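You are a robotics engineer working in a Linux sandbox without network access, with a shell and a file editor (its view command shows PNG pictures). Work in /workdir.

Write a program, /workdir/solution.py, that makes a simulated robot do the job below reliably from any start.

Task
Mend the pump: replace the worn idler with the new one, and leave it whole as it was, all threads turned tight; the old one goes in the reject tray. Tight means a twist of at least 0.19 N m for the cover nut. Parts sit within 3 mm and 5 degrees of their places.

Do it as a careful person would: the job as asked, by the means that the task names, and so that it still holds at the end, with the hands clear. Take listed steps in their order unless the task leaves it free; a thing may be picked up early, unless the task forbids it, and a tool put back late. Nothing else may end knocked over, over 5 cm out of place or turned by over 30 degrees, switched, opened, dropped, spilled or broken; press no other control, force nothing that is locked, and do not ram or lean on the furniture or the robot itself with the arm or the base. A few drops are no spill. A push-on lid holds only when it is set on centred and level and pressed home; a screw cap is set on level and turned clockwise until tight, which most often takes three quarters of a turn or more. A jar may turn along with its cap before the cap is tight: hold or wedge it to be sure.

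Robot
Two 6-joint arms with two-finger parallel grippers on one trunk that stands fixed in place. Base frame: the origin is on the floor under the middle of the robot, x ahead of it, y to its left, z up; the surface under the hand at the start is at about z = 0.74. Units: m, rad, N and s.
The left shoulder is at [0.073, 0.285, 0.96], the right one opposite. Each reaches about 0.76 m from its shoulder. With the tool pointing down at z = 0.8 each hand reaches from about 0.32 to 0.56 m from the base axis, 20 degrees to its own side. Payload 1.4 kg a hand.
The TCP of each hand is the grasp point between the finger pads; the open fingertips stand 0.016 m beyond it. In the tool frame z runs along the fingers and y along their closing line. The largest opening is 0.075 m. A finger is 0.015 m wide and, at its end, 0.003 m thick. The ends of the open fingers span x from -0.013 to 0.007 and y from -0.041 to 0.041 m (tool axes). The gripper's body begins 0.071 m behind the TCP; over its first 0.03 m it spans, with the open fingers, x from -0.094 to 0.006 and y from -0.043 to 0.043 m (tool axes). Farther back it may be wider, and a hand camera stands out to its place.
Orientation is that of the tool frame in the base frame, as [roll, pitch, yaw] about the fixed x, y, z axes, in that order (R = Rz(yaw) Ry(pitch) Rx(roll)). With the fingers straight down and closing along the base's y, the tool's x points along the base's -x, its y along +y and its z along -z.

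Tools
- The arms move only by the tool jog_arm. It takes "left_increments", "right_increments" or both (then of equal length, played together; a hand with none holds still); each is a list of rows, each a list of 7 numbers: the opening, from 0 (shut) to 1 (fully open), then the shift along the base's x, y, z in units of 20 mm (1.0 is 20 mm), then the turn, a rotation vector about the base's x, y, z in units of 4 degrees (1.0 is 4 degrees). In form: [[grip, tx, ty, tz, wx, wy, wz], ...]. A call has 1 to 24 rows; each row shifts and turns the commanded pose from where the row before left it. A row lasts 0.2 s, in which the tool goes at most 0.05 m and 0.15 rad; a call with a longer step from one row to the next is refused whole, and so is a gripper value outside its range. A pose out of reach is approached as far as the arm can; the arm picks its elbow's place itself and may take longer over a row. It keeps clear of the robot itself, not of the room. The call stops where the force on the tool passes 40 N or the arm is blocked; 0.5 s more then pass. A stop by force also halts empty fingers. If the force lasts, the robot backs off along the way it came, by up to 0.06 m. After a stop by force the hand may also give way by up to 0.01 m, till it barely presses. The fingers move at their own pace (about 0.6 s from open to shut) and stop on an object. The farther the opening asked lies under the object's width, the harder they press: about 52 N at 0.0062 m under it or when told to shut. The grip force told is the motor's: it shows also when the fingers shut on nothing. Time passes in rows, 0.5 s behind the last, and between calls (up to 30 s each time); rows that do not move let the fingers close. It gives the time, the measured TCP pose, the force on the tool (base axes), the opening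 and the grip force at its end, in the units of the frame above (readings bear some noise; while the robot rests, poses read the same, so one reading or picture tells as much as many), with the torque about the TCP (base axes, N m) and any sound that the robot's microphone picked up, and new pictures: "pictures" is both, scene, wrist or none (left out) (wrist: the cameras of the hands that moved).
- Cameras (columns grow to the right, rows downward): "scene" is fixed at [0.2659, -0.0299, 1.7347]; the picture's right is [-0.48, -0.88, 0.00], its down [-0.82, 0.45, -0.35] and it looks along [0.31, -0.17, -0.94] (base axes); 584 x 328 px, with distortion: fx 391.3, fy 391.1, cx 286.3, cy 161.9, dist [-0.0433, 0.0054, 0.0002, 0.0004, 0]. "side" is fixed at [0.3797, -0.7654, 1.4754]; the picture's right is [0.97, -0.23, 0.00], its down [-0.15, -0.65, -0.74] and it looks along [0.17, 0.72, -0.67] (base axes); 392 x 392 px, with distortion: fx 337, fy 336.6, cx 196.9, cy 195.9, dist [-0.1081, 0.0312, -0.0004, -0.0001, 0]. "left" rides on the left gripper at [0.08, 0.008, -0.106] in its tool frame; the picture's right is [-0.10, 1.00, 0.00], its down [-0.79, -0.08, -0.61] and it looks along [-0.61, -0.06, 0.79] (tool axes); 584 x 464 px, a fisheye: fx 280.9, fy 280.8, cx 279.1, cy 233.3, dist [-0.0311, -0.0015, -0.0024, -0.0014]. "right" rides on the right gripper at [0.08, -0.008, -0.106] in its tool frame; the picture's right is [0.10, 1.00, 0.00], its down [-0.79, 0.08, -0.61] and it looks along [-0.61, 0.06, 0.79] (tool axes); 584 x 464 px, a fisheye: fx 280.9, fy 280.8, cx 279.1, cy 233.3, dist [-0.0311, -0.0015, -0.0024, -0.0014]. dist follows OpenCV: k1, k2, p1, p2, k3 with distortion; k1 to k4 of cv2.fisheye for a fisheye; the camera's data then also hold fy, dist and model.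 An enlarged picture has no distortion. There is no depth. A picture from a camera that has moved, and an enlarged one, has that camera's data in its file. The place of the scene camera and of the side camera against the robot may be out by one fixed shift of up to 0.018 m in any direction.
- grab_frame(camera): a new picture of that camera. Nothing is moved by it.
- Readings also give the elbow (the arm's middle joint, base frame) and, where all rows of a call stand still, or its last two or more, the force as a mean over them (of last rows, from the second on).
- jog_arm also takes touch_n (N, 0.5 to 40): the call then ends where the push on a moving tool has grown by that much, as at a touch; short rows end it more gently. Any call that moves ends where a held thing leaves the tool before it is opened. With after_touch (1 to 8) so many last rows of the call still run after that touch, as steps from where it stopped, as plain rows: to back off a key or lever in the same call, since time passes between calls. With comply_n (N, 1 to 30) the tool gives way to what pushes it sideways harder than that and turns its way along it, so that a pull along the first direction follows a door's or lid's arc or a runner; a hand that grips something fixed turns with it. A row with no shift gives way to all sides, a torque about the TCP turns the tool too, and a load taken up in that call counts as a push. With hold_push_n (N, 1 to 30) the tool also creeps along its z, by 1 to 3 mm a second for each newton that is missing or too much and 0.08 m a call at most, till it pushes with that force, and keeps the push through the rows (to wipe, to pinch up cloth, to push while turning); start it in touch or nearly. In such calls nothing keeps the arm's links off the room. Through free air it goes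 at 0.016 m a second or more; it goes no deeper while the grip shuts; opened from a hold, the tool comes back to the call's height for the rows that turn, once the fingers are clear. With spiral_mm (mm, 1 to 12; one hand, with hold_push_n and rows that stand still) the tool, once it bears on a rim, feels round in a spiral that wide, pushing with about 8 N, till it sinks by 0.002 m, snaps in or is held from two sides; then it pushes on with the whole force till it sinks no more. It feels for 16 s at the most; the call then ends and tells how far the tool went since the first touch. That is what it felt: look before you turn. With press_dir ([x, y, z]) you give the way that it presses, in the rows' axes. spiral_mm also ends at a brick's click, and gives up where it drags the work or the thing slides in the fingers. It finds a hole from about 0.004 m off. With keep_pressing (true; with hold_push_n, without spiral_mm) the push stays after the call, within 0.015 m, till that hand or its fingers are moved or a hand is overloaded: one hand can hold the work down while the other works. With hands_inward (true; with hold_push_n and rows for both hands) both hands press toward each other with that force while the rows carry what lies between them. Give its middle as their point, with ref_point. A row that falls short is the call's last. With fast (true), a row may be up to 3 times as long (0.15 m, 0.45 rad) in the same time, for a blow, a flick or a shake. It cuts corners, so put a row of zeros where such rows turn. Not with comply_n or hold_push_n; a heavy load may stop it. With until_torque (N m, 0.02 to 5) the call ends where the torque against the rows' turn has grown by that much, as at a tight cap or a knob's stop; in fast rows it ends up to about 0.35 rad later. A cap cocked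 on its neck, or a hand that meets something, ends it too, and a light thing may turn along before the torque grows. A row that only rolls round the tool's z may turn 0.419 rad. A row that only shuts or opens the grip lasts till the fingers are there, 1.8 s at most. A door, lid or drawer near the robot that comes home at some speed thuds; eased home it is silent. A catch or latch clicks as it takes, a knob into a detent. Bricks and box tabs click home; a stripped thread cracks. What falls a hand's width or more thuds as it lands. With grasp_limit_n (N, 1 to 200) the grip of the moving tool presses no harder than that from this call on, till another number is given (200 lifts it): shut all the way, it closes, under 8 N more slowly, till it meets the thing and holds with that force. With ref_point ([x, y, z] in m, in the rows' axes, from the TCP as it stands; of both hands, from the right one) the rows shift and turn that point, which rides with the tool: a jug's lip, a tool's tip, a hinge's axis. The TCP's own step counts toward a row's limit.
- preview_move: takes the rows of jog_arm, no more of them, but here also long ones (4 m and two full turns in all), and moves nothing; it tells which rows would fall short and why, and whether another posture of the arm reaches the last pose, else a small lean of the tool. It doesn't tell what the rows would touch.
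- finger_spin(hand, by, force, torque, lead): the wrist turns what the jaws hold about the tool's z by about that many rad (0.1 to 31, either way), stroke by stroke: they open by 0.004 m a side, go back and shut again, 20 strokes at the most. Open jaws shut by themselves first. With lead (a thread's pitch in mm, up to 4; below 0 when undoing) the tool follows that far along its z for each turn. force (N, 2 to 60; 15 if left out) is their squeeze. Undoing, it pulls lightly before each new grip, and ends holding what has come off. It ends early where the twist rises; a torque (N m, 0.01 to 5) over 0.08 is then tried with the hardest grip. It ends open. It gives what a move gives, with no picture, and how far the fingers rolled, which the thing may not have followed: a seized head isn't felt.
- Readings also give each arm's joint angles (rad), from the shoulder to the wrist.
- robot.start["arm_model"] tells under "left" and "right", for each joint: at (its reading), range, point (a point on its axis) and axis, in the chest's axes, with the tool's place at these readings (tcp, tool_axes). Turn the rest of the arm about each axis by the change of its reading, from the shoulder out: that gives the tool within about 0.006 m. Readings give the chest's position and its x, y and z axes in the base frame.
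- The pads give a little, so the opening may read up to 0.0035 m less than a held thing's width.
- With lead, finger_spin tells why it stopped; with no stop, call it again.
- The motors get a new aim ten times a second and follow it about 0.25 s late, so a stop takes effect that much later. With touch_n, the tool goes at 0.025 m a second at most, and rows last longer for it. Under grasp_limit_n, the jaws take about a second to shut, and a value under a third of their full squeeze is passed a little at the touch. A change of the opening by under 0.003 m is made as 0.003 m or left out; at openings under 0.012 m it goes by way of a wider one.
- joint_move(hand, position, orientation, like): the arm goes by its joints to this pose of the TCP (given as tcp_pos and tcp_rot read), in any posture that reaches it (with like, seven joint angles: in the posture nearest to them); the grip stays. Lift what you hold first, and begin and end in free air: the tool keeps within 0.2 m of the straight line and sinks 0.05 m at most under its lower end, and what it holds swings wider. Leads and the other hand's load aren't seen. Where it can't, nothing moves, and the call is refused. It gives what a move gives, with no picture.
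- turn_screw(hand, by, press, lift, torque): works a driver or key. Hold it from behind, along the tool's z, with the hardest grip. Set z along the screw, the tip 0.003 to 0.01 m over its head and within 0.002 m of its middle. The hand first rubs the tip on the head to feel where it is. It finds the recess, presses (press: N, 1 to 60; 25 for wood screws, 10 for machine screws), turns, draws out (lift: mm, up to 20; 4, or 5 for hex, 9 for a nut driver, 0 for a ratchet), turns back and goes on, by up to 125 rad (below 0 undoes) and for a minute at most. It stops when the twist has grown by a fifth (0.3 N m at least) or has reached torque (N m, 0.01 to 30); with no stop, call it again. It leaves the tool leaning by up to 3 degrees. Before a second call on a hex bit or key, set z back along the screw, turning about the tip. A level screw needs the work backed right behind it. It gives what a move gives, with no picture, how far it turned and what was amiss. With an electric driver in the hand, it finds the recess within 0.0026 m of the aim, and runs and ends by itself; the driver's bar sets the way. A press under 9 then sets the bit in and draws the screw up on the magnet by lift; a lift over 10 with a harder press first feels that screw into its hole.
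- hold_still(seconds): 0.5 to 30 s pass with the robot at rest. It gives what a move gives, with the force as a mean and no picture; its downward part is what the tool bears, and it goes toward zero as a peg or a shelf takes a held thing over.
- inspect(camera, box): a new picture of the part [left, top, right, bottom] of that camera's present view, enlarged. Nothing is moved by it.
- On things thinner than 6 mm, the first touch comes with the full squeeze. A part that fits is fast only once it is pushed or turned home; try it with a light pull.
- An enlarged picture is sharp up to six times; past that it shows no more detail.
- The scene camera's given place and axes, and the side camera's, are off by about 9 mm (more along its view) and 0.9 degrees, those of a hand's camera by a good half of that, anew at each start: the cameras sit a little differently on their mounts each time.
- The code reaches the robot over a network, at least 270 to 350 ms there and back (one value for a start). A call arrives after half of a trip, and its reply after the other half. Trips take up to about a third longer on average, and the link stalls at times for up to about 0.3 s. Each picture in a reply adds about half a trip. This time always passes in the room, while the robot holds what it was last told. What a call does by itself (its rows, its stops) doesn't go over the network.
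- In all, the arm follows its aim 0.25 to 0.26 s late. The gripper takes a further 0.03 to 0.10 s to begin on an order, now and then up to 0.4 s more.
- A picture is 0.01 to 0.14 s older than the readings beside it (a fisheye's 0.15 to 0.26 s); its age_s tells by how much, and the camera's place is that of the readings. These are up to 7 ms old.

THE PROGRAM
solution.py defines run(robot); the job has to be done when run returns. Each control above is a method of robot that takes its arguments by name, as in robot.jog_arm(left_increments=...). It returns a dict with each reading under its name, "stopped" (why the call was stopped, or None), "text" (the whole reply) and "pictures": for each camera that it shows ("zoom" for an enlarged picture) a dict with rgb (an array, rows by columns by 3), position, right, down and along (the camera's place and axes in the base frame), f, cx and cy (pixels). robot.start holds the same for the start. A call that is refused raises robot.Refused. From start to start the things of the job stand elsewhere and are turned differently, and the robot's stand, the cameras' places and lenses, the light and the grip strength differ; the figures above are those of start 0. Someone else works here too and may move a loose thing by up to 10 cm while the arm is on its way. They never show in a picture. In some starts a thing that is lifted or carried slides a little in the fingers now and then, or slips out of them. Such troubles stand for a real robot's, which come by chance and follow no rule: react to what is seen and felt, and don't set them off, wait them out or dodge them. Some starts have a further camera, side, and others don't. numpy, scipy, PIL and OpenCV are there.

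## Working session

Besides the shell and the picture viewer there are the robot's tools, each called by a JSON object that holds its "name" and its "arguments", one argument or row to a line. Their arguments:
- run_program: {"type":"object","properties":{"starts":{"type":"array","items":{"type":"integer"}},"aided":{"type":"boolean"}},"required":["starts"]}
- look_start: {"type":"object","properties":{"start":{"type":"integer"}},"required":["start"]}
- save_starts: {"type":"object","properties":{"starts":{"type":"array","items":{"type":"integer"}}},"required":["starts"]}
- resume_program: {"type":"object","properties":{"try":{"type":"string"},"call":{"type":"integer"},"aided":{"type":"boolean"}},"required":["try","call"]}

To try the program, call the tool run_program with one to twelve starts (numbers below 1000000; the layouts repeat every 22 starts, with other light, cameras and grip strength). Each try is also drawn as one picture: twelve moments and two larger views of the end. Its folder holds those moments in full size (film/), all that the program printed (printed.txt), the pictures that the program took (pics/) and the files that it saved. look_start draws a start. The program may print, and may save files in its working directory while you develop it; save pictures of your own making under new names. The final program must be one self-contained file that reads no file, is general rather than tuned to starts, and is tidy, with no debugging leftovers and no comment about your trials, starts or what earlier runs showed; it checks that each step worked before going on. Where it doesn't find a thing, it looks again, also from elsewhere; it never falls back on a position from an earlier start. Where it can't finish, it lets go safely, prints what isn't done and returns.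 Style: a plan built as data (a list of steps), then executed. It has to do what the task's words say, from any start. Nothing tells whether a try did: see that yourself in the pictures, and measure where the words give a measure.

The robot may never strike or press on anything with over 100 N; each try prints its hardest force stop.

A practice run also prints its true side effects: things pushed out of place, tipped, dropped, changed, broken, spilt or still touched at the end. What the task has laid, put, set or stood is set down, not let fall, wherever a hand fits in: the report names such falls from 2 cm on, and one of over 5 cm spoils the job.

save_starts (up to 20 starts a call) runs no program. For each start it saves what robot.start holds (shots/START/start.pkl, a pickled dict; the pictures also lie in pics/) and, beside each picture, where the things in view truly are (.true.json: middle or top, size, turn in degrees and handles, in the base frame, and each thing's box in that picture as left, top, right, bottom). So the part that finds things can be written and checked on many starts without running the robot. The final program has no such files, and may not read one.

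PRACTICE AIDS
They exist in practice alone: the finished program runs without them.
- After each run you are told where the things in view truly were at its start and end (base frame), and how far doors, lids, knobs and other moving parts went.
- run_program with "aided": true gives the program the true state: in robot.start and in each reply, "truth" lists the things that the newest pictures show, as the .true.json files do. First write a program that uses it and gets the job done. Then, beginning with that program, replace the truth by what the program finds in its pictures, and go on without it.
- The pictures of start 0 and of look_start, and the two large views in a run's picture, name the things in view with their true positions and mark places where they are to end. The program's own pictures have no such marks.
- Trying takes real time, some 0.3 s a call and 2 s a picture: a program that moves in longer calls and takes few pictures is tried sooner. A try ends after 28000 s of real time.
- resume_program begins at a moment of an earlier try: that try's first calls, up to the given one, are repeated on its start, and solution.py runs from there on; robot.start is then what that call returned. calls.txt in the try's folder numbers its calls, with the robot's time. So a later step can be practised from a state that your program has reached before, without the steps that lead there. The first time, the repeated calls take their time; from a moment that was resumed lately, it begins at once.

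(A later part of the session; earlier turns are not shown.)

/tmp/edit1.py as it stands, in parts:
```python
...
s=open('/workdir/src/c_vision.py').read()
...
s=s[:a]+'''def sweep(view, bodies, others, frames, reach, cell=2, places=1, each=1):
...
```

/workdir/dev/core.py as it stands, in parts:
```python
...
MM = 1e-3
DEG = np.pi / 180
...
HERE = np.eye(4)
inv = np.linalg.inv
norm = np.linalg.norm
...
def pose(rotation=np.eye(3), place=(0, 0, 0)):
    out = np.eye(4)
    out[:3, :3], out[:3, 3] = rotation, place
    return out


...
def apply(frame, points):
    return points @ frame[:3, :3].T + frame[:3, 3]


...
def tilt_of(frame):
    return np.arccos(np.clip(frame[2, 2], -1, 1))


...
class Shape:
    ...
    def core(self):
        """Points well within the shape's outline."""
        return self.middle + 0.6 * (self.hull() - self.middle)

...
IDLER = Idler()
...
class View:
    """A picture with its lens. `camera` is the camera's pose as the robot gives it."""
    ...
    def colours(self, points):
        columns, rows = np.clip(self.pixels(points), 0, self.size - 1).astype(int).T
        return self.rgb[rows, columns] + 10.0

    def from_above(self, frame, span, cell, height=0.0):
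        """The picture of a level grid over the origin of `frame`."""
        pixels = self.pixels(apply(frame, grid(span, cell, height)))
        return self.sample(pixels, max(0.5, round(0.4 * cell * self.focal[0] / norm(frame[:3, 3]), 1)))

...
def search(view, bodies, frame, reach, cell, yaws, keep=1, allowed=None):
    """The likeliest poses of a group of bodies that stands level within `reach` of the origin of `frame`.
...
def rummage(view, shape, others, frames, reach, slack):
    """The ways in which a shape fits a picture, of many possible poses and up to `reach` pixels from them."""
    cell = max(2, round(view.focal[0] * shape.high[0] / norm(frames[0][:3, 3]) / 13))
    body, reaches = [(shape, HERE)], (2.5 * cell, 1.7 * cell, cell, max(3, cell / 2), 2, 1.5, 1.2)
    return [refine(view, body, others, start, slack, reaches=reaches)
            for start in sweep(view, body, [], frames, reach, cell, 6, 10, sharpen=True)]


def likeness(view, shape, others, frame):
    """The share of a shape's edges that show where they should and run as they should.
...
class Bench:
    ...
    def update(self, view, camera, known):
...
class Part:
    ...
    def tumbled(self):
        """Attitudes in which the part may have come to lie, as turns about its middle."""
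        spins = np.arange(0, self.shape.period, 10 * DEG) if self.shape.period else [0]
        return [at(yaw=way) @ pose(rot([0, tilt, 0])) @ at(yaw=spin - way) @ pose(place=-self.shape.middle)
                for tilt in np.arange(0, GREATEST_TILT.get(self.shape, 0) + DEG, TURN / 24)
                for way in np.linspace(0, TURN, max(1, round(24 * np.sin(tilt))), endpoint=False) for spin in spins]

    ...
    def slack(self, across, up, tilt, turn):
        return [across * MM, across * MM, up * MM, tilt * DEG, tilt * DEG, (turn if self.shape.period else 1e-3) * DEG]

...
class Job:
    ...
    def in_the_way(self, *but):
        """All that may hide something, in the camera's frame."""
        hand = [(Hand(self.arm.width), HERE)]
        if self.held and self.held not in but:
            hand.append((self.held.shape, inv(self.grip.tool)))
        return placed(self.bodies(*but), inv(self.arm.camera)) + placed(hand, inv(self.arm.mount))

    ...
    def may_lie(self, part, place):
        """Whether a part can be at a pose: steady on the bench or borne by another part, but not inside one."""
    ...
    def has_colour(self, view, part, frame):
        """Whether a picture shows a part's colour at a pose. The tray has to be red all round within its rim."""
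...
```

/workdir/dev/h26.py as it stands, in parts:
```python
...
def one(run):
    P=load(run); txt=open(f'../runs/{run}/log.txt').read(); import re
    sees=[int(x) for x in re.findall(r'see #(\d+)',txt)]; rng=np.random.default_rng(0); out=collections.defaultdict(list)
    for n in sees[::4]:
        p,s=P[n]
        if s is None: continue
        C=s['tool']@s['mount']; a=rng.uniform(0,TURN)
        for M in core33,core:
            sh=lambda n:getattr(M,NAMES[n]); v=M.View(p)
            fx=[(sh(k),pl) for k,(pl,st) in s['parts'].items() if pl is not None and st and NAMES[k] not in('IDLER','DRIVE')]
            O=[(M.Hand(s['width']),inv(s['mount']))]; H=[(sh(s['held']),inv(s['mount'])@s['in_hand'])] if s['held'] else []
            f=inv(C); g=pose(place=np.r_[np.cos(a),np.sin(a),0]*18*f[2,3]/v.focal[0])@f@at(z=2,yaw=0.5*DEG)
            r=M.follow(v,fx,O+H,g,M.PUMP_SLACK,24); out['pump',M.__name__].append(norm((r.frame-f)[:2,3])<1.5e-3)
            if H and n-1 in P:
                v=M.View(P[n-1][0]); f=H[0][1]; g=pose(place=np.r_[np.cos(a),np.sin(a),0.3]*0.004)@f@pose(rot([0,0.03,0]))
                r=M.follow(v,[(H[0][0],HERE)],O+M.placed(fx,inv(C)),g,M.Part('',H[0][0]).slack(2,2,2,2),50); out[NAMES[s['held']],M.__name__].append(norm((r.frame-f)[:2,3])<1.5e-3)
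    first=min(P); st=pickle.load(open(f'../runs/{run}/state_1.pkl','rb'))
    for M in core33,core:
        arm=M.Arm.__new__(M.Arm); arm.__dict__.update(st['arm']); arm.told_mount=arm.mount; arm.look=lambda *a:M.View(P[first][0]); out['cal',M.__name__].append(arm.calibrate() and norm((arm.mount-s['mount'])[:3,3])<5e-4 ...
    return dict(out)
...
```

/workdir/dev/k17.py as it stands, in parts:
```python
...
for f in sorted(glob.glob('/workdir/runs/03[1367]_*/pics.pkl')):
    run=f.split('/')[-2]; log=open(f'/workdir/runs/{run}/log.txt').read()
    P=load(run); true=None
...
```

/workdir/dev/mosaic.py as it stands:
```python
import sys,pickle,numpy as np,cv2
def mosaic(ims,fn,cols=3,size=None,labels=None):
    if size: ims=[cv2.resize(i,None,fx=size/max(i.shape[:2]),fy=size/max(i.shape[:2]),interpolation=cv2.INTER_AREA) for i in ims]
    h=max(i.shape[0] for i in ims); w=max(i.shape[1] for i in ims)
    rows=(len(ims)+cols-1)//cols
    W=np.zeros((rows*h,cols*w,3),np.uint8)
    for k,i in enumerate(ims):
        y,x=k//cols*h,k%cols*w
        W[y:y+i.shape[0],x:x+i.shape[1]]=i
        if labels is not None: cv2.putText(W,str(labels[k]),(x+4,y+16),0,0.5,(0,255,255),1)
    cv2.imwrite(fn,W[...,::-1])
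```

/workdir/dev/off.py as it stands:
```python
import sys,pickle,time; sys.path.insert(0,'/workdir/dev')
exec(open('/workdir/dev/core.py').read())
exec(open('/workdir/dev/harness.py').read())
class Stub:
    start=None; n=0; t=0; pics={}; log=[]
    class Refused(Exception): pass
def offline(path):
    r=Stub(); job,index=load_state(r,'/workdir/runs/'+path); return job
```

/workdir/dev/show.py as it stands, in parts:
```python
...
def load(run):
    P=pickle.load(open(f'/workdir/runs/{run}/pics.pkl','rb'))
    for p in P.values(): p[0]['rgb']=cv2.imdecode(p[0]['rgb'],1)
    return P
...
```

View /workdir/dev/m1.png

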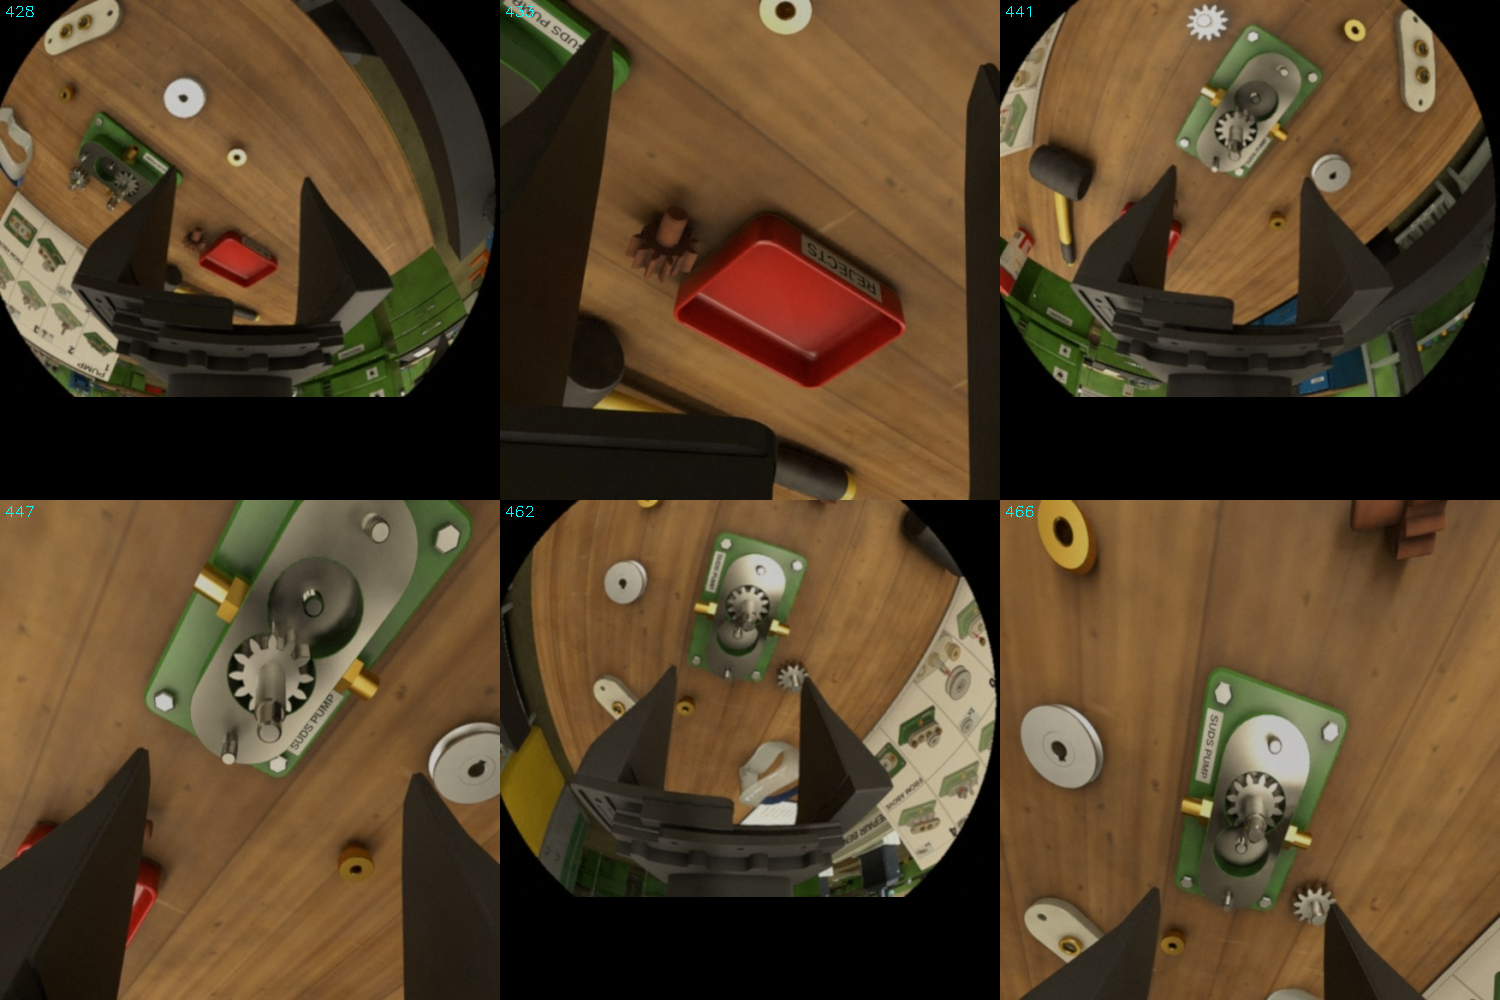

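```bash
cd /workdir/dev && cat > k24.py <<'E'
from off import *
import show as S
cv2.setNumThreads(1)
def setup(run,state,n):
    job=offline(f'{run}/state_{state}.pkl'); p,s=S.load(run)[n]
    job.arm.width=s['width']; job.arm.leftover=HERE; job.arm.leftover=s['tool']@inv(job.arm.tool)
    return job,View(p)
if __name__=='__main__':
  for n in map(int,sys.argv[1:]):
    job,view=setup('040_start108',424,n); part=job.parts['worn idler']; C=job.arm.camera; others=job.in_the_way(part)
    middle=np.array([-223.44,5.58,19.5])*MM if n==433 else np.array([-222.6,-32.85,19.5])*MM; sight=C[:3,3]-middle
    frames=[inv(C)@pose(place=middle)@a for a in part.tumbled()]
    M=rummage(view,IDLER,others,frames,0.07*view.focal[0]/norm(sight),part.slack(15,15,15,15))
    R=sorted([(likeness(view,IDLER,others,m.frame),i,m) for i,m in enumerate(M) if m.count],key=lambda r:-r[0])
    for l,i,m in R[:9]:
        W=C@m.frame; core=apply(m.frame,IDLER.core()); col=view.colours(core)
        print(n,i,'%.2f %.2f/%d'%(l,m.support,m.count),apply(W,IDLER.middle)*1e3,'tilt %.0f'%(tilt_of(W)/DEG),job.may_lie(part,W),job.has_colour(view,part,m.frame),np.median(col[:,:2]/col[:,1:],0))
E
OMP_NUM_THREADS=1 python3 k24.py 433 508
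```

```text
433 40 0.49 0.63/204 [-237.94  -52.26   33.09] tilt 127 True False [1.35 1.52]
433 17 0.44 0.61/169 [-266.48   56.83   17.6 ] tilt 139 False False [2.73 1.26]
433 20 0.44 0.65/229 [-276.74   50.2    22.93] tilt 139 True False [2.61 1.24]
433 15 0.43 0.65/224 [-266.13   50.55   23.06] tilt 139 False False [2.63 1.25]
433 30 0.43 0.74/230 [-304.16   59.29   13.93] tilt 139 False False [2.6  1.24]
433 42 0.43 0.65/236 [-225.18  -48.4    29.61] tilt 129 True True [1.38 1.63]
433 41 0.43 0.63/207 [-233.18  -51.27   31.97] tilt 127 True False [1.34 1.52]
433 12 0.43 0.69/236 [-279.39   57.23   16.77] tilt 139 False False [2.76 1.26]
433 32 0.43 0.75/234 [-304.56   59.85   13.44] tilt 139 False False [2.6  1.24]
508 52 0.50 0.72/262 [-231.34  -62.81   42.28] tilt 133 False True [1.35 1.58]
508 21 0.47 0.68/245 [-269.88  -63.16   40.44] tilt 133 False True [1.35 1.59]
508 20 0.47 0.70/252 [-264.79  -63.39   40.97] tilt 133 False True [1.35 1.55]
508 50 0.46 0.72/259 [-230.99  -63.28   42.81] tilt 133 False True [1.35 1.58]
508 51 0.46 0.67/218 [-230.43  -63.53   42.41] tilt 130 False True [1.35 1.55]
508 40 0.43 0.68/246 [-213.26  -60.6    40.96] tilt 133 False True [1.39 1.64]
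508 9 0.43 0.65/182 [-261.49   50.42   20.66] tilt 140 True False [2.7  1.25]
508 37 0.42 0.78/194 [-260.56   65.23   35.9 ] tilt 40 True False [3.41 1.45]
508 0 0.41 0.63/215 [-266.01   42.41   27.13] tilt 142 True False [2.78 1.27]
```

```bash
cd /workdir/dev && cat > k25.py <<'E'
from k24 import *
import re
ims=[]
for run,state in (('040_start108',424),('040_start106',371),('040_start103',None),('037_start79',626)):
    log=open(f'/workdir/runs/{run}/log.txt').read()
    if state is None: state=int(re.search(r'ASTRAY new idler state (\d+)',log).group(1))
    n=int(re.search(r'see #(\d+)',log[log.index(f'state {state}\n'):]).group(1))+1
    P=S.load(run); job=offline(f'{run}/state_{state}.pkl'); s=P[n][1] or P[n-1][1]; view=View(P[n][0])
    job.arm.width=s['width']; job.arm.leftover=HERE; job.arm.leftover=s['tool']@inv(job.arm.tool)
    before=job.bench.strange.copy(); bare=job.bench.bare.copy()
    job.bench.update(view,job.arm.camera,job.in_the_way())
    top=(view.from_above(inv(job.arm.camera),240,5*MM/3)/16)**2
    m=cv2.resize(np.dstack([job.bench.strange,before,bare*0.4]).astype(np.float32)*255,(481,481),interpolation=cv2.INTER_NEAREST)
    ims.append(np.vstack([top,m]).clip(0,255).astype(np.uint8))
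cv2.imwrite('m1.png',np.hstack(ims)[...,::-1])
E
OMP_NUM_THREADS=1 python3 k25.py
```

```text
(no output)
```

View /workdir/dev/m1.png

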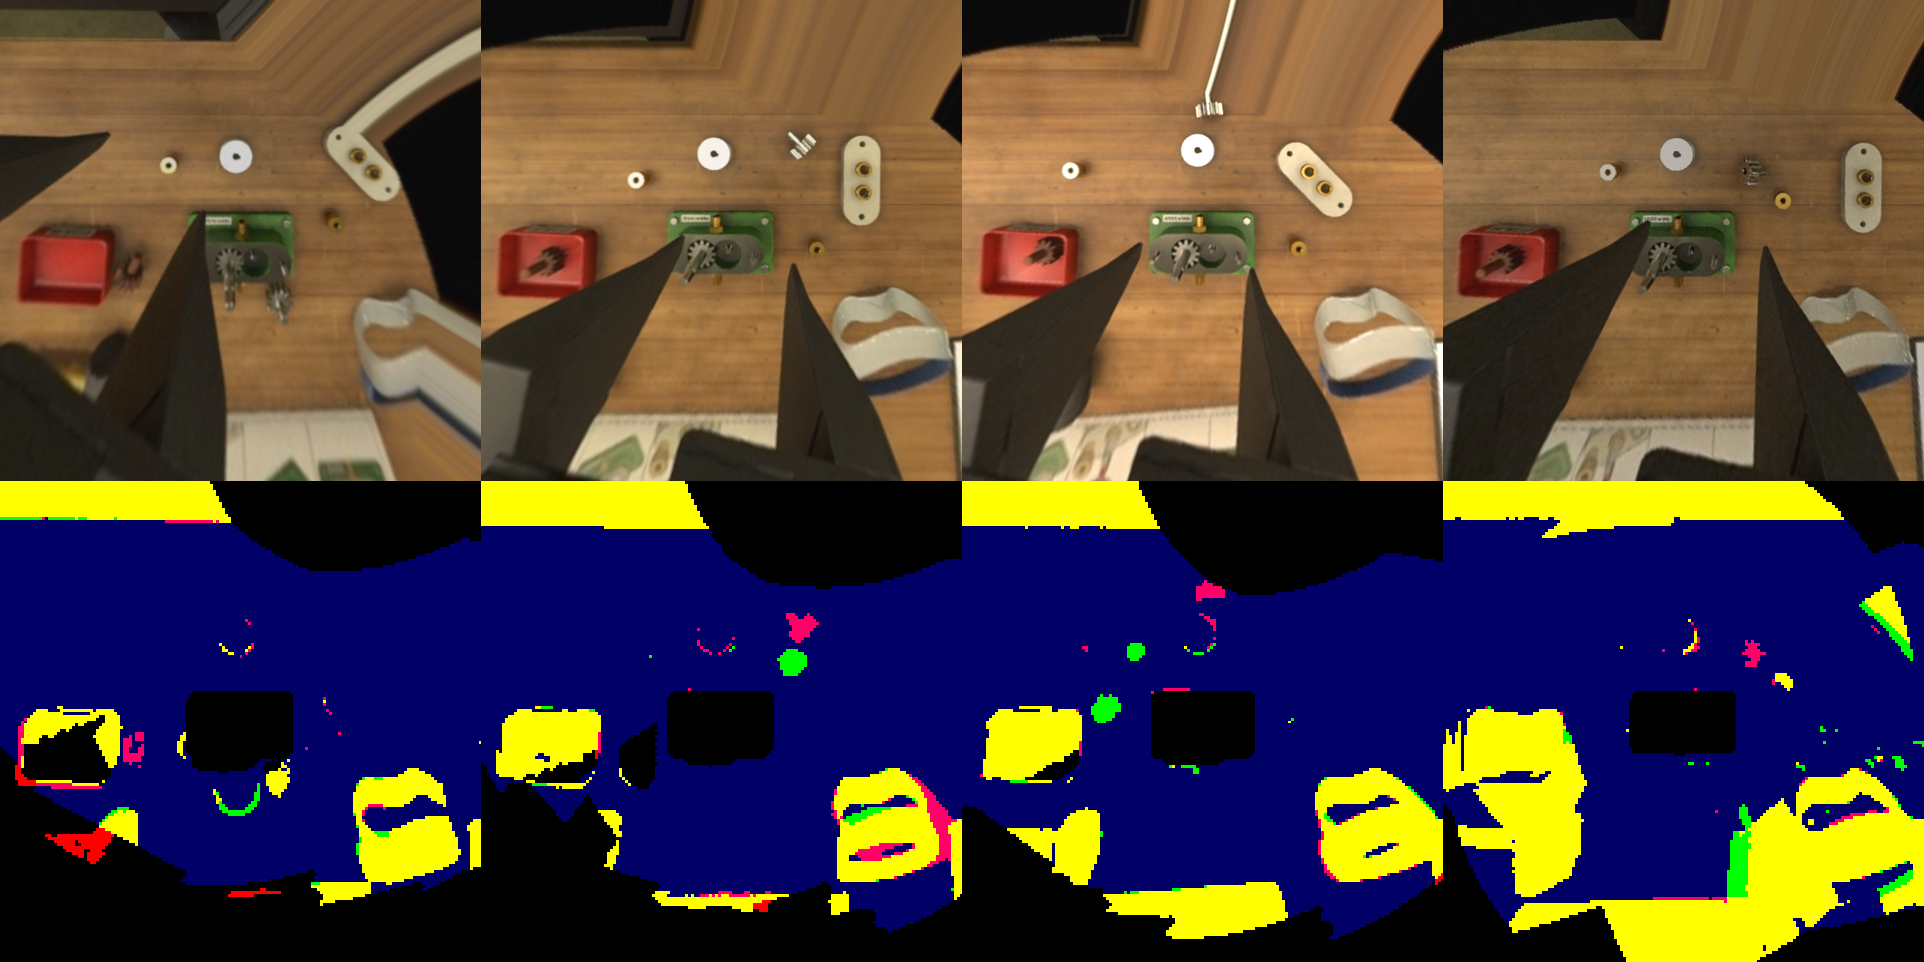

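```bash
cd /workdir && ls && wc -l src/*.py
```

```text
dev
old
pics
runs
shots
solution.py
solution_clean_034.py
src
src_v17
src_v30
src_v33
src_v36
src_v37
src_v40
start0
   92 src/a_geometry.py
  225 src/b_shapes.py
  331 src/c_vision.py
  249 src/d_arm.py
  956 src/e_job.py
 1853 total
```

```bash
cd /workdir && sed -n 1,420p src/e_job.py
```

```text
# ---------------------------------------------------------------- the parts

LEANS = {lean * DEG: cost for lean, cost in
         [(10, 0), (0, 0.15), (20, 0.4), (30, 1.5), (40, 3), (-10, 1), (-20, 1.5), (-30, 2.5), (-35, 3.2)]}
YAWS = np.arange(24) * 15 * DEG
PAD = at(2.5, 0, -9)
ROUND, ACROSS, ENDWISE = (1, 1, 0), (0, 1, 0), (0, 0, 1)
HOLDS = {PULLEY: [(9.5, 51, ROUND), (8, 15.5, ENDWISE)],
         NUT: [(15, 25, ROUND), (10.5, 20.5, ENDWISE)],
         COVER: [(12, 57.5, ACROSS)],
         IDLER: [(30, 13, ROUND), (9, 40, ROUND)]}
GREATEST_TILT = {PULLEY: 90 * DEG, NUT: 180 * DEG, COVER: 45 * DEG, IDLER: 135 * DEG}
GREY, RUST, BRASS = [(0.9, 1.3), (0.9, 1.7)], [(1.35, 2.1), (1.25, 1.8)], [(1, 2.1), (1.7, 9)]


class Grip:
    """The tool's pose in a part's frame, and how far the fingers open to go round the part."""

    def __init__(self, tool, hold, play=20):
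        height, width, _ = hold
        self.tool, self.centre, self.width = tool, np.array([0, 0, height * MM]), width * MM
        self.opening = min((width + play) * MM, FULL_OPENING)

    def attitudes(self):
        """The attitudes that leaning the hand gives the part, each with a cost that grows with its tilt."""
        turned = [(cost, pose((pointing_down(lean) @ inv(self.tool))[:3, :3])) for lean, cost in LEANS.items()]
        return [(0.3 * cost + 12 * max(0, tilt_of(attitude) - 5 * DEG), attitude) for cost, attitude in turned]


class Part:
    """A thing and where it is. Going down to its seat, it first meets the pump with its underside at `entry`.

    Its holds tell at which height the fingers can take it, how wide it is there, and along which of its axes they
    may close; the first hold is the usual one. Its colour is the range of red over green and of green over blue."""

    def __init__(self, name, shape, colour=None, seat=None, entry=0, seated=True):
        self.name, self.shape, self.colour, self.seat, self.entry = name, shape, colour, seat, entry * MM
        self.holds = HOLDS.get(shape)
        self.seated, self.place = seated, seat if seated else None
        self.lost, self.dropped, self.searches = False, False, 0

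    def grip(self, yaw, lean):
        """The usual grip."""
        return Grip(at(z=self.holds[0][0], yaw=yaw) @ pointing_down(lean) @ PAD, self.holds[0])

    def grips(self):
        """All grips on the part as it lies, each with a cost. The fingertips stay above what it lies on."""
        floor, grips = self.shape.heights(self.place)[0] + 1.2 * MM, []
        for (rank, hold), play in product(enumerate(self.holds), (20, 9)):
            height, width, axes = hold
            shut, wide = (Hand((width + more) * MM).hull() for more in (4, play))
            for (lean, cost), yaw in product(LEANS.items(), YAWS):
                hand = (inv(self.place) @ at(yaw=yaw) @ pointing_down(lean))[:3, :3]
                if norm(hand[:, 1] * axes) < 0.82:
                    continue
                tool = self.place @ pose(swing(hand[:, 1], hand[:, 1] * axes) @ hand, [0, 0, height * MM]) @ PAD
                rise = max(0, floor - apply(tool, wide)[:, 2].min())
                grip = Grip(inv(self.place) @ withdrawn(tool, rise), hold, play)
                passed = [apply(inv(self.place) @ withdrawn(tool, rise + up * MM), wide) for up in range(0, 36, 5)]
                if rise < 7 * MM and not self.shape.holds(np.vstack([apply(grip.tool, shut), *passed]), 0).any():
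                    grips.append((cost + 2 * rank + (play < 20) + 4 * abs(tool[2, 1]), grip))
        return grips

    def pushes(self, ahead):
        """Poses of the shut hand, as grips with a cost, from which it can push the part in a level direction."""
        hull, fingers, pushes = apply(self.place, self.shape.hull()), Hand(0).hull(), []
        low, high = self.shape.heights(self.place)
        for depth, side, (lean, cost) in product((0.8, 0.6, 0.4, 0.25), range(-90, 91, 30), LEANS.items()):
            tip = np.r_[apply(self.place, self.shape.middle)[:2], high - depth * (high - low)]
            tool = pose(rot([0, 0, np.arctan2(ahead[1], ahead[0]) + side * DEG]), tip) @ pointing_down(lean) @ at(z=-16)
            points = apply(tool, fingers)
            overlap = (points[points[:, 2] < high + 2 * MM] @ ahead).max() - (hull @ ahead).min()
            tool[:3, 3] -= ahead * (overlap + 2 * MM)
            pushes.append((0.3 * cost + 2 * (0.8 - depth), Grip(inv(self.place) @ tool, (0, 0, None), 0)))
        return pushes

    def turns(self):
        """The turns that leave the part as it is."""
        return YAWS if self.shape is NUT else np.arange(12) * TOOTH if self.shape is IDLER else [0]

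    def tumbled(self):
        """Attitudes in which the part may have come to lie, as turns about its middle."""
        spins = np.arange(0, self.shape.period, 10 * DEG) if self.shape.period else [0]
        return [at(yaw=way) @ pose(rot([0, tilt, 0])) @ at(yaw=spin - way) @ pose(place=-self.shape.middle)
                for tilt in np.arange(0, GREATEST_TILT.get(self.shape, 0) + DEG, TURN / 24)
                for way in np.linspace(0, TURN, max(1, round(24 * np.sin(tilt))), endpoint=False) for spin in spins]

    def upright(self, place):
        """The upright pose nearest to one that is a little tilted."""
        centre = np.array([0, 0, self.holds[0][0] * MM if self.holds else 0])
        return pose(rot([0, 0, yaw_of(place)]), apply(place, centre) - centre)

    def slack(self, across, up, tilt, turn):
        return [across * MM, across * MM, up * MM, tilt * DEG, tilt * DEG, (turn if self.shape.period else 1e-3) * DEG]

    def clear_of(self, tool):
        """The tool's pose when it has gone up from a grip till the fingertips are above the part."""
        return withdrawn(tool, self.shape.heights(self.place)[1] + 28 * MM - tool[2, 3])


class Astray(Trouble):
    """A part is not where it was thought to be."""

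    def __init__(self, part, how):
        super().__init__(f"the {part.name} {how}")
        self.part = part


# ---------------------------------------------------------------- the job

PITCH, THREAD = 1.25 * MM, 6.3 * MM
SNUG, TIGHT, AIMED_TWIST = 0.2, 0.3, 0.38
SQUEEZE = 60
HEADINGS = np.array([15, -15, 45, 0, 30, -35]) * DEG
PUMP_SLACK = [5 * MM] * 3 + [1 * DEG] * 3
KEYWAY_SLACK = [1 * MM, 1 * MM, 1e-5, 1e-4, 1e-4, 15 * DEG]
WIDE_SLACK = [30 * MM] * 3 + [6 * DEG] * 3


class Job:
    def __init__(self, robot):
        self.robot, self.arm, self.bench = robot, Arm(robot), Bench()
        self.parts = {part.name: part for part in (
            Part("housing", BASE, seat=HERE),
            Part("driving gear", DRIVE, seat=at(-AXLE_X, 0, FLOOR_Z)),
            Part("tray", TRAY, seated=False),
            Part("pulley", PULLEY, GREY, at(-AXLE_X, 0, PULLEY_Z), SHAFT_TOP_Z),
            Part("first nut", NUT, BRASS, at(STUD_X, 0, COVER_TOP_Z), STUD_TOP_Z),
            Part("second nut", NUT, BRASS, at(-STUD_X, 0, COVER_TOP_Z), STUD_TOP_Z),
            Part("cover", COVER, GREY, at(0, 0, DECK_Z), SHAFT_TOP_Z),
            Part("worn idler", IDLER, RUST, at(AXLE_X, 0, FLOOR_Z, TOOTH / 2), DECK_Z),
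            Part("new idler", IDLER, GREY, at(AXLE_X, 0, FLOOR_Z, TOOTH / 2), DECK_Z, seated=False))}
        self.held, self.grip, self.tried = None, None, []

    # ------------------------------------------------------------ looking

    def standing(self, *but):
        """The parts that are known to stand on the bench or to sit in the pump."""
        return [part for part in self.parts.values()
                if part.place is not None and not part.lost and part not in (self.held, *but)]

    def bodies(self, *but):
        return [(part.shape, part.place) for part in self.standing(*but)]

    def landmarks(self, *but):
        return [part for part in self.standing(*but) if part.seated and part.shape not in (IDLER, DRIVE)]

    def in_the_way(self, *but):
        """All that may hide something, in the camera's frame."""
        hand = [(Hand(self.arm.width), HERE)]
        if self.held and self.held not in but:
            hand.append((self.held.shape, inv(self.grip.tool)))
        return placed(self.bodies(*but), inv(self.arm.camera)) + placed(hand, inv(self.arm.mount))

    def carried(self):
        """The pose of the held part."""
        return self.arm.tool @ inv(self.grip.tool)

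    def see(self, loose=None):
        """Looks at what the hand holds, and at the pump but for a `loose` part of it. Returns the last picture."""
        arm = self.arm
        if self.held and (self.held.shape is not IDLER or self.carried()[2, 3] > DECK_Z * MM):
            self.see_held()
        near = self.carried() if self.held else loose and loose.place
        needed = None if near is None else apply(inv(arm.camera) @ near, (self.held or loose).shape.points)
        view = arm.look(apply(inv(arm.camera), BASE.points), needed)
        fixed = self.landmarks(loose)
        bodies, others, guess = [(p.shape, p.place) for p in fixed], self.in_the_way(*fixed), inv(arm.camera)
        match = follow(view, bodies, others, guess, PUMP_SLACK, 24)
        if match.support < 0.75:
            match = best_of([match, self.seek(view, bodies, others, guess)])
        if match.support < 0.6 or match.count < 80:
            raise Trouble("the pump does not look as it should")
        arm.sighted(inv(arm.mount @ match.frame))
        return view

    @staticmethod
    def seek(view, bodies, others, guess):
        """Finds the pump in a picture where its pose is only roughly known."""
        frames = [pose(guess[:3, :3], guess[:3, 3] * scale) @ at(yaw=yaw * DEG)
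                  for scale in (0.94, 0.97, 1, 1.03, 1.06) for yaw in (-6, -3, 0, 3, 6)]
        match = refine(view, bodies, others, sweep(view, bodies, others, frames, 90)[0], WIDE_SLACK,
                       reaches=(8, 6, 4, 3, 2, 1.5, 1.2))
        return follow(view, bodies, others, match.frame, WIDE_SLACK, 10)

    def see_held(self):
        """Finds how the part sits in the fingers, where it may have slid or swung."""
        part, arm = self.held, self.arm
        guess, others = inv(self.grip.tool @ arm.mount), self.in_the_way(part)
        view = arm.look(apply(guess, part.shape.points))
        match = follow(view, [(part.shape, HERE)], others, guess, part.slack(2, 2, 2, 2), 50)
        if match.support < 0.7:
            frames = [inv(self.grip.tool @ pose(rot([0, angle, 0]), [0, 0, -slide]) @ arm.mount)
                      for angle in np.arange(-30, 31, 5) * DEG for slide in (0, 6 * MM)]
            match = best_of([match, *rummage(view, part.shape, others, frames, 80, part.slack(5, 5, 6, 6))])
        if match.support < 0.55:
            raise Trouble(f"the {part.name} does not sit in the fingers as it should")
        self.grip.tool = inv(arm.mount @ match.frame)

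    def zoom(self, part, middle, reach):
        """An enlarged picture of the space in which a part lies whose middle is within `reach` of a point."""
        half = part.shape.high - part.shape.middle
        corners = [middle + grid(1, half[0] + reach, z).reshape(-1, 3) for z in (-half[2], half[2])]
        return self.arm.look(apply(inv(self.arm.camera), np.vstack(corners)))

    def may_lie(self, part, place):
        """Whether a part can be at a pose: steady on the bench or borne by another part, but not inside one."""
        core, hull = apply(place, part.shape.core()), apply(place, part.shape.hull())
        lowest, way = hull[:, 2].min(), np.arctan2(place[1, 2], place[0, 2])
        foot = hull[hull[:, 2] < lowest + 4 * MM] @ [np.cos(way), np.sin(way), 0]
        steady = abs(lowest) < 15 * MM and np.ptp(foot) > 8 * MM
        borne = steady or self.hits(np.vstack([core, hull]) - [0, 0, 8 * MM], 6 * MM, part)
        return borne and all(shape.holds(apply(inv(there), core), 0).mean() < 0.1 for shape, there in self.bodies(part))

    def has_colour(self, view, part, frame):
        """Whether a picture shows a part's colour at a pose. The tray has to be red all round within its rim."""
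        points = apply(frame, TRAY_MOUTH if part.shape is TRAY else part.shape.core())
        shown = view.shows(view.pixels(points)) & unhidden(points, np.zeros(3), self.in_the_way(part))
        red, green, blue = view.colours(points[shown]).T
        if shown.sum() <= 5:
            return False
        if part.shape is TRAY:
            return (red * blue > 1.1 * green ** 2).mean() > 0.9
        return all(low < np.median(ratio) < high for (low, high), ratio in zip(part.colour, (red / green, green / blue)))

    def any_way_up(self, view, part, middle, reach, rises=(0,), least=0.42):
        """The best fit of a part that lies in any attitude near a point, or so much higher on the line of sight."""
        camera, others, attitudes = self.arm.camera, self.in_the_way(part), part.tumbled()
        sight, best = camera[:3, 3] - middle, Match(HERE)
        frames = [inv(camera) @ pose(place=middle + sight * rise / sight[2]) @ attitude
                  for rise in rises for attitude in attitudes]
        question = part.shape, others, frames, reach * view.focal[0] / norm(sight), part.slack(15, 15, 15, 15)
        matches = rummage(view, *question)
        if part.shape is NUT:
            matches += [refine(view, [(NUT, HERE)], others, match.frame, part.slack(2, 2, 3, 3), reaches=(2, 1.5, 1.2))
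                        for match in rummage(view.brass(), *question)]
        for match in matches:
            if match.support > 0.5 and self.may_lie(part, camera @ match.frame):
                rating = likeness(view, part.shape, others, match.frame)
                if rating > least and self.has_colour(view, part, match.frame):
                    best, least = match, rating
        return best

    def accept(self, view, part, match):
        """Notes where a match shows a part, unless the match is poor. Tells which."""
        shape, frame = part.shape, match.frame
        if match.support < 0.5 or match.count < 60:
            return False
        seen = self.arm.camera @ frame
        upright = tilt_of(seen) < 4 * DEG
        if shape is PULLEY and upright:
            others = self.in_the_way(part)
            keyway = best_of(refine(view, [(KEYWAY, HERE)], others, frame @ at(yaw=yaw), KEYWAY_SLACK) for yaw in YAWS)
            seen = seen @ at(yaw=yaw_of(inv(frame) @ keyway.frame))
        elif part.place is not None:
            seen = max((seen @ at(yaw=yaw) for yaw in np.arange(0, TURN, shape.period or DEG)),
                       key=lambda alike: (alike * part.place)[:3, :3].sum())
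        part.place, part.lost = part.upright(seen) if upright else seen, False
        if part.holds and upright and norm(gap(part.seat, seen)[:2]) < 4 * MM and seen[2, 3] < part.entry + 4 * MM:
            part.place[:2, 3], part.seated = part.seat[:2, 3], True
        return True

    def examine(self, part, guess, reach=25 * MM):
        """Looks closely for a part near a pose, and notes where it is. Tells whether it is there."""
        shape, middle = part.shape, apply(guess, part.shape.middle)
        view = self.zoom(part, middle, reach)
        frame, body, others = inv(self.arm.camera) @ guess, [(shape, HERE)], self.in_the_way(part)
        if tilt_of(guess) > DEG:
            match = follow(view, body, others, frame, part.slack(10, 10, 6, 10), 40)
        else:
            yaws = np.arange(-15, 15, 2) * DEG if shape.period else [0]
            starts = frame, frame @ search(view, body, frame, reach, max(0.5 * MM, shape.high[0] / 80), yaws)[0]
            match = best_of(follow(view, body, others, start, part.slack(10, 4, 0.7, 10), 10) for start in starts)
        coloured, rating = self.has_colour(view, part, match.frame), likeness(view, shape, others, match.frame)
        if shape is TRAY and match.support < 0.68:
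            fits = False
        elif shape is TRAY or part not in self.standing():
            fits = coloured and rating > 0.42 and self.may_lie(part, self.arm.camera @ match.frame)
        elif rating > (0.42 if coloured and shape is not NUT and tilt_of(guess) < DEG else 0.58):
            fits = True
        else:
            other = self.any_way_up(view, part, middle, reach + 15 * MM, least=max(rating + 0.05, 0.42))
            if self.accept(view, part, other):
                return True
            fits = coloured and rating > 0.3
        return fits and self.accept(view, part, match)

    def overlook(self, vantage):
        """Maps the bench from a pose above it. Returns the picture."""
        arm = self.arm
        self.travel(vantage, FULL_OPENING)
        with suppress(Trouble):
            self.see()
        view = arm.look_round()
        self.bench.update(view, arm.camera, self.in_the_way())
        return view

    def spot(self, part, view):
        """Tries the likeliest places of an upright part in an overview. Tells whether it is at one of them."""
        shape, strange = part.shape, grown(self.bench.strange, 3)
        centre = HERE if part.place is None else at(*0.5 * part.place[:2, 3] / MM)

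        def possible(points):
            points = apply(centre, points)
            taken = [norm(points - other.place[:3, 3], axis=-1) < 20 * MM for other in self.standing(part)
                     if other.shape is not TRAY]
            return self.bench.lookup(strange, points) & ~np.any(taken, 0)

        yaws = np.arange(0, shape.period, 5 * DEG) if shape.period else [0]
        cell = max(1.2 * MM, shape.high[0] / 28)
        found = search(view, [(shape, HERE)], inv(self.arm.camera) @ centre, 0.36, cell, yaws, 3, possible)
        guesses = [part.seat] * part.dropped + [centre @ place for place in found]
        return any(self.examine(part, guess, 12 * MM) for guess in guesses)

    def loose_brass(self, view):
        """The places at a lying nut's height where an overview shows brass that belongs to nothing known."""
        eye, height, known = self.arm.camera[:3, 3], NUT.middle[2], [PORTS]
        known += [apply(place, BUSHES if shape is COVER else NUT.middle[None]) for shape, place in self.bodies()
                  if shape in (COVER, NUT)]
        known = eye + (np.vstack(known) - eye) * (height - eye[2]) / (np.vstack(known)[:, 2:] - eye[2])
        return [place for place in glints(view, self.arm.camera, height) if norm(known - place, axis=1).min() > 10 * MM]

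    def hunt(self, part, view):
        """Searches an overview piece by piece for a fallen part, outward from where it was last."""
        last = np.r_[part.place[:2, 3], part.shape.middle[2]]
        places, reach = grid(2, 0.12).reshape(-1, 3) + last, 70 * MM
        if part.shape is NUT:
            places, reach = self.loose_brass(view), 14 * MM
        for place in sorted(filter(self.arm.can_see, places), key=lambda place: norm(place - last)):
            view = self.zoom(part, place, reach)
            rises = np.array([0, 28, 56, 84] if norm(place) < 0.17 else [0]) * MM
            if self.accept(view, part, self.any_way_up(view, part, place, reach, rises, 0.42 + norm(place - last) / 3)):
                return True
        return False

    def find(self, part):
        """Looks for a lost part from one place after another. Each new search for it begins at the next place."""
        arm = self.arm
        vantages = [arm.vantage(heading) for heading in (self.heading(part.place), *HEADINGS)]
        vantages[1:1] = [arm.within_reach(at(0, 0, 170, self.unrolled(HERE) + side * DEG) @ pointing_down(0))
                         for side in (100, -100)]
        for _ in vantages:
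            view = self.overlook(vantages[part.searches % len(vantages)])
            part.searches += 1
            if (part.shape is not NUT and self.spot(part, view)) or self.hunt(part, view):
                return
        raise Hopeless(f"the {part.name} is nowhere to be seen")

    def locate(self, part):
        """Finds a part anew from close by."""
        before = part.place
        if part is self.held or (part.seated and not part.dropped):
            self.see()
        elif part.seated:
            self.gauge(part)
        elif not self.examine(part, before):
            raise Astray(part, "is not where it was")
        elif norm(gap(before, part.place)[3:]) > 20 * DEG:
            raise Trouble(f"the {part.name} lies otherwise than it seemed")

    def gauge(self, part):
        """Looks at a part that sits on the pump and notes how high it is. Returns its height over its seat."""
        view, arm = self.see(part), self.arm
        body, others, guess = [(part.shape, HERE)], self.in_the_way(part), inv(arm.camera) @ part.place
        slack = part.slack(0.1 if part.shape is NUT else 1, 10, 0.5, 3)
        match = best_of(refine(view, body, others, guess @ at(z=z), slack, guess) for z in (-1.5, 0, 1.5))
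        if match.support < 0.55:
            raise Astray(part, "does not sit on the pump")
        seen = arm.camera @ match.frame
        part.place = pose(rot([0, 0, yaw_of(seen)]), seen[:3, 3])
        return part.place[2, 3] - part.seat[2, 3]

    def heading(self, place):
        return self.arm.chain.heading(self.arm.in_base(place)[:3, 3])

    def unrolled(self, place):
        """The yaw that the hand has over a place when its wrist is not rolled."""
        return self.arm.chain.roll(self.arm.in_base(pose(pointing_down(0)[:3, :3], place[:3, 3])))

    # ------------------------------------------------------------ choosing poses

    def hits(self, points, margin, *but):
        """Whether any of some points comes within a margin of a part."""
        return any(shape.holds(apply(inv(place), points), margin).any() for shape, place in self.bodies(*but))

    def strain(self, part, place, grip):
        """How badly it suits the hand to grip a part at a place: infinite out of reach, or if it hits something."""
        tool = place @ grip.tool
        room = min(self.arm.room(tool), self.arm.room(raised(tool, max(part.entry + 45 * MM - tool[2, 3], 0.03))))
        points = apply(tool, Hand(grip.opening).hull())
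        points = points[points[:, 2] < 105 * MM]
        away = points[norm(points[:, :2] - tool[:2, 3], axis=1) > part.shape.high[0] + 30 * MM]
        if room < 0.04 or (points[:, 2] < -8 * MM).any() or (away[:, 2] < 12 * MM).any():
            return np.inf
        if self.hits(points, 2.5 * MM, part) or self.hits(apply(tool, closing(grip.opening, grip.width)), 0, part):
            return np.inf
        over_strange = away[self.bench.lookup(self.bench.strange, away), 2]
        return (1.5 * self.hits(points, 6 * MM, part) + 0.4 * self.hits(points, 12 * MM, part)
                + 5 * max(0, 0.15 - room) + 2 * (over_strange < 80 * MM).any() + 8 * (over_strange < 40 * MM).any())

    def easiest(self, part, options, bound=np.inf, known=None):
        """Of (cost, place, grip), the one that suits best, with its strain added; None if none is under `bound`.

        Poses like those that were tried in vain count as harder."""
        known = {} if known is None else known
        chain, frame = self.arm.chain, self.arm.in_base(HERE)
        rolled = [(cost + 0.1 * roll ** 2, place, grip) for cost, place, grip in options
                  for roll in [chain.roll(frame @ place @ grip.tool)] if abs(roll) < 2.1]
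        best = None
        for cost, place, grip in sorted(rolled, key=lambda option: option[0]):
            if cost >= bound:
                break
            key = grip.opening, *(place @ grip.tool).round(4).flat
            if key not in known:
                steps = [gap(place @ grip.tool, tool) for tool in self.tried]
                repeats = sum(norm(step[:3]) < 20 * MM and norm(step[3:]) < 25 * DEG for step in steps)
                known[key] = self.strain(part, place, grip) + 0.5 * repeats ** 2
            cost += known[key]
            if cost < bound:
                best, bound = (cost, place, grip), cost
```

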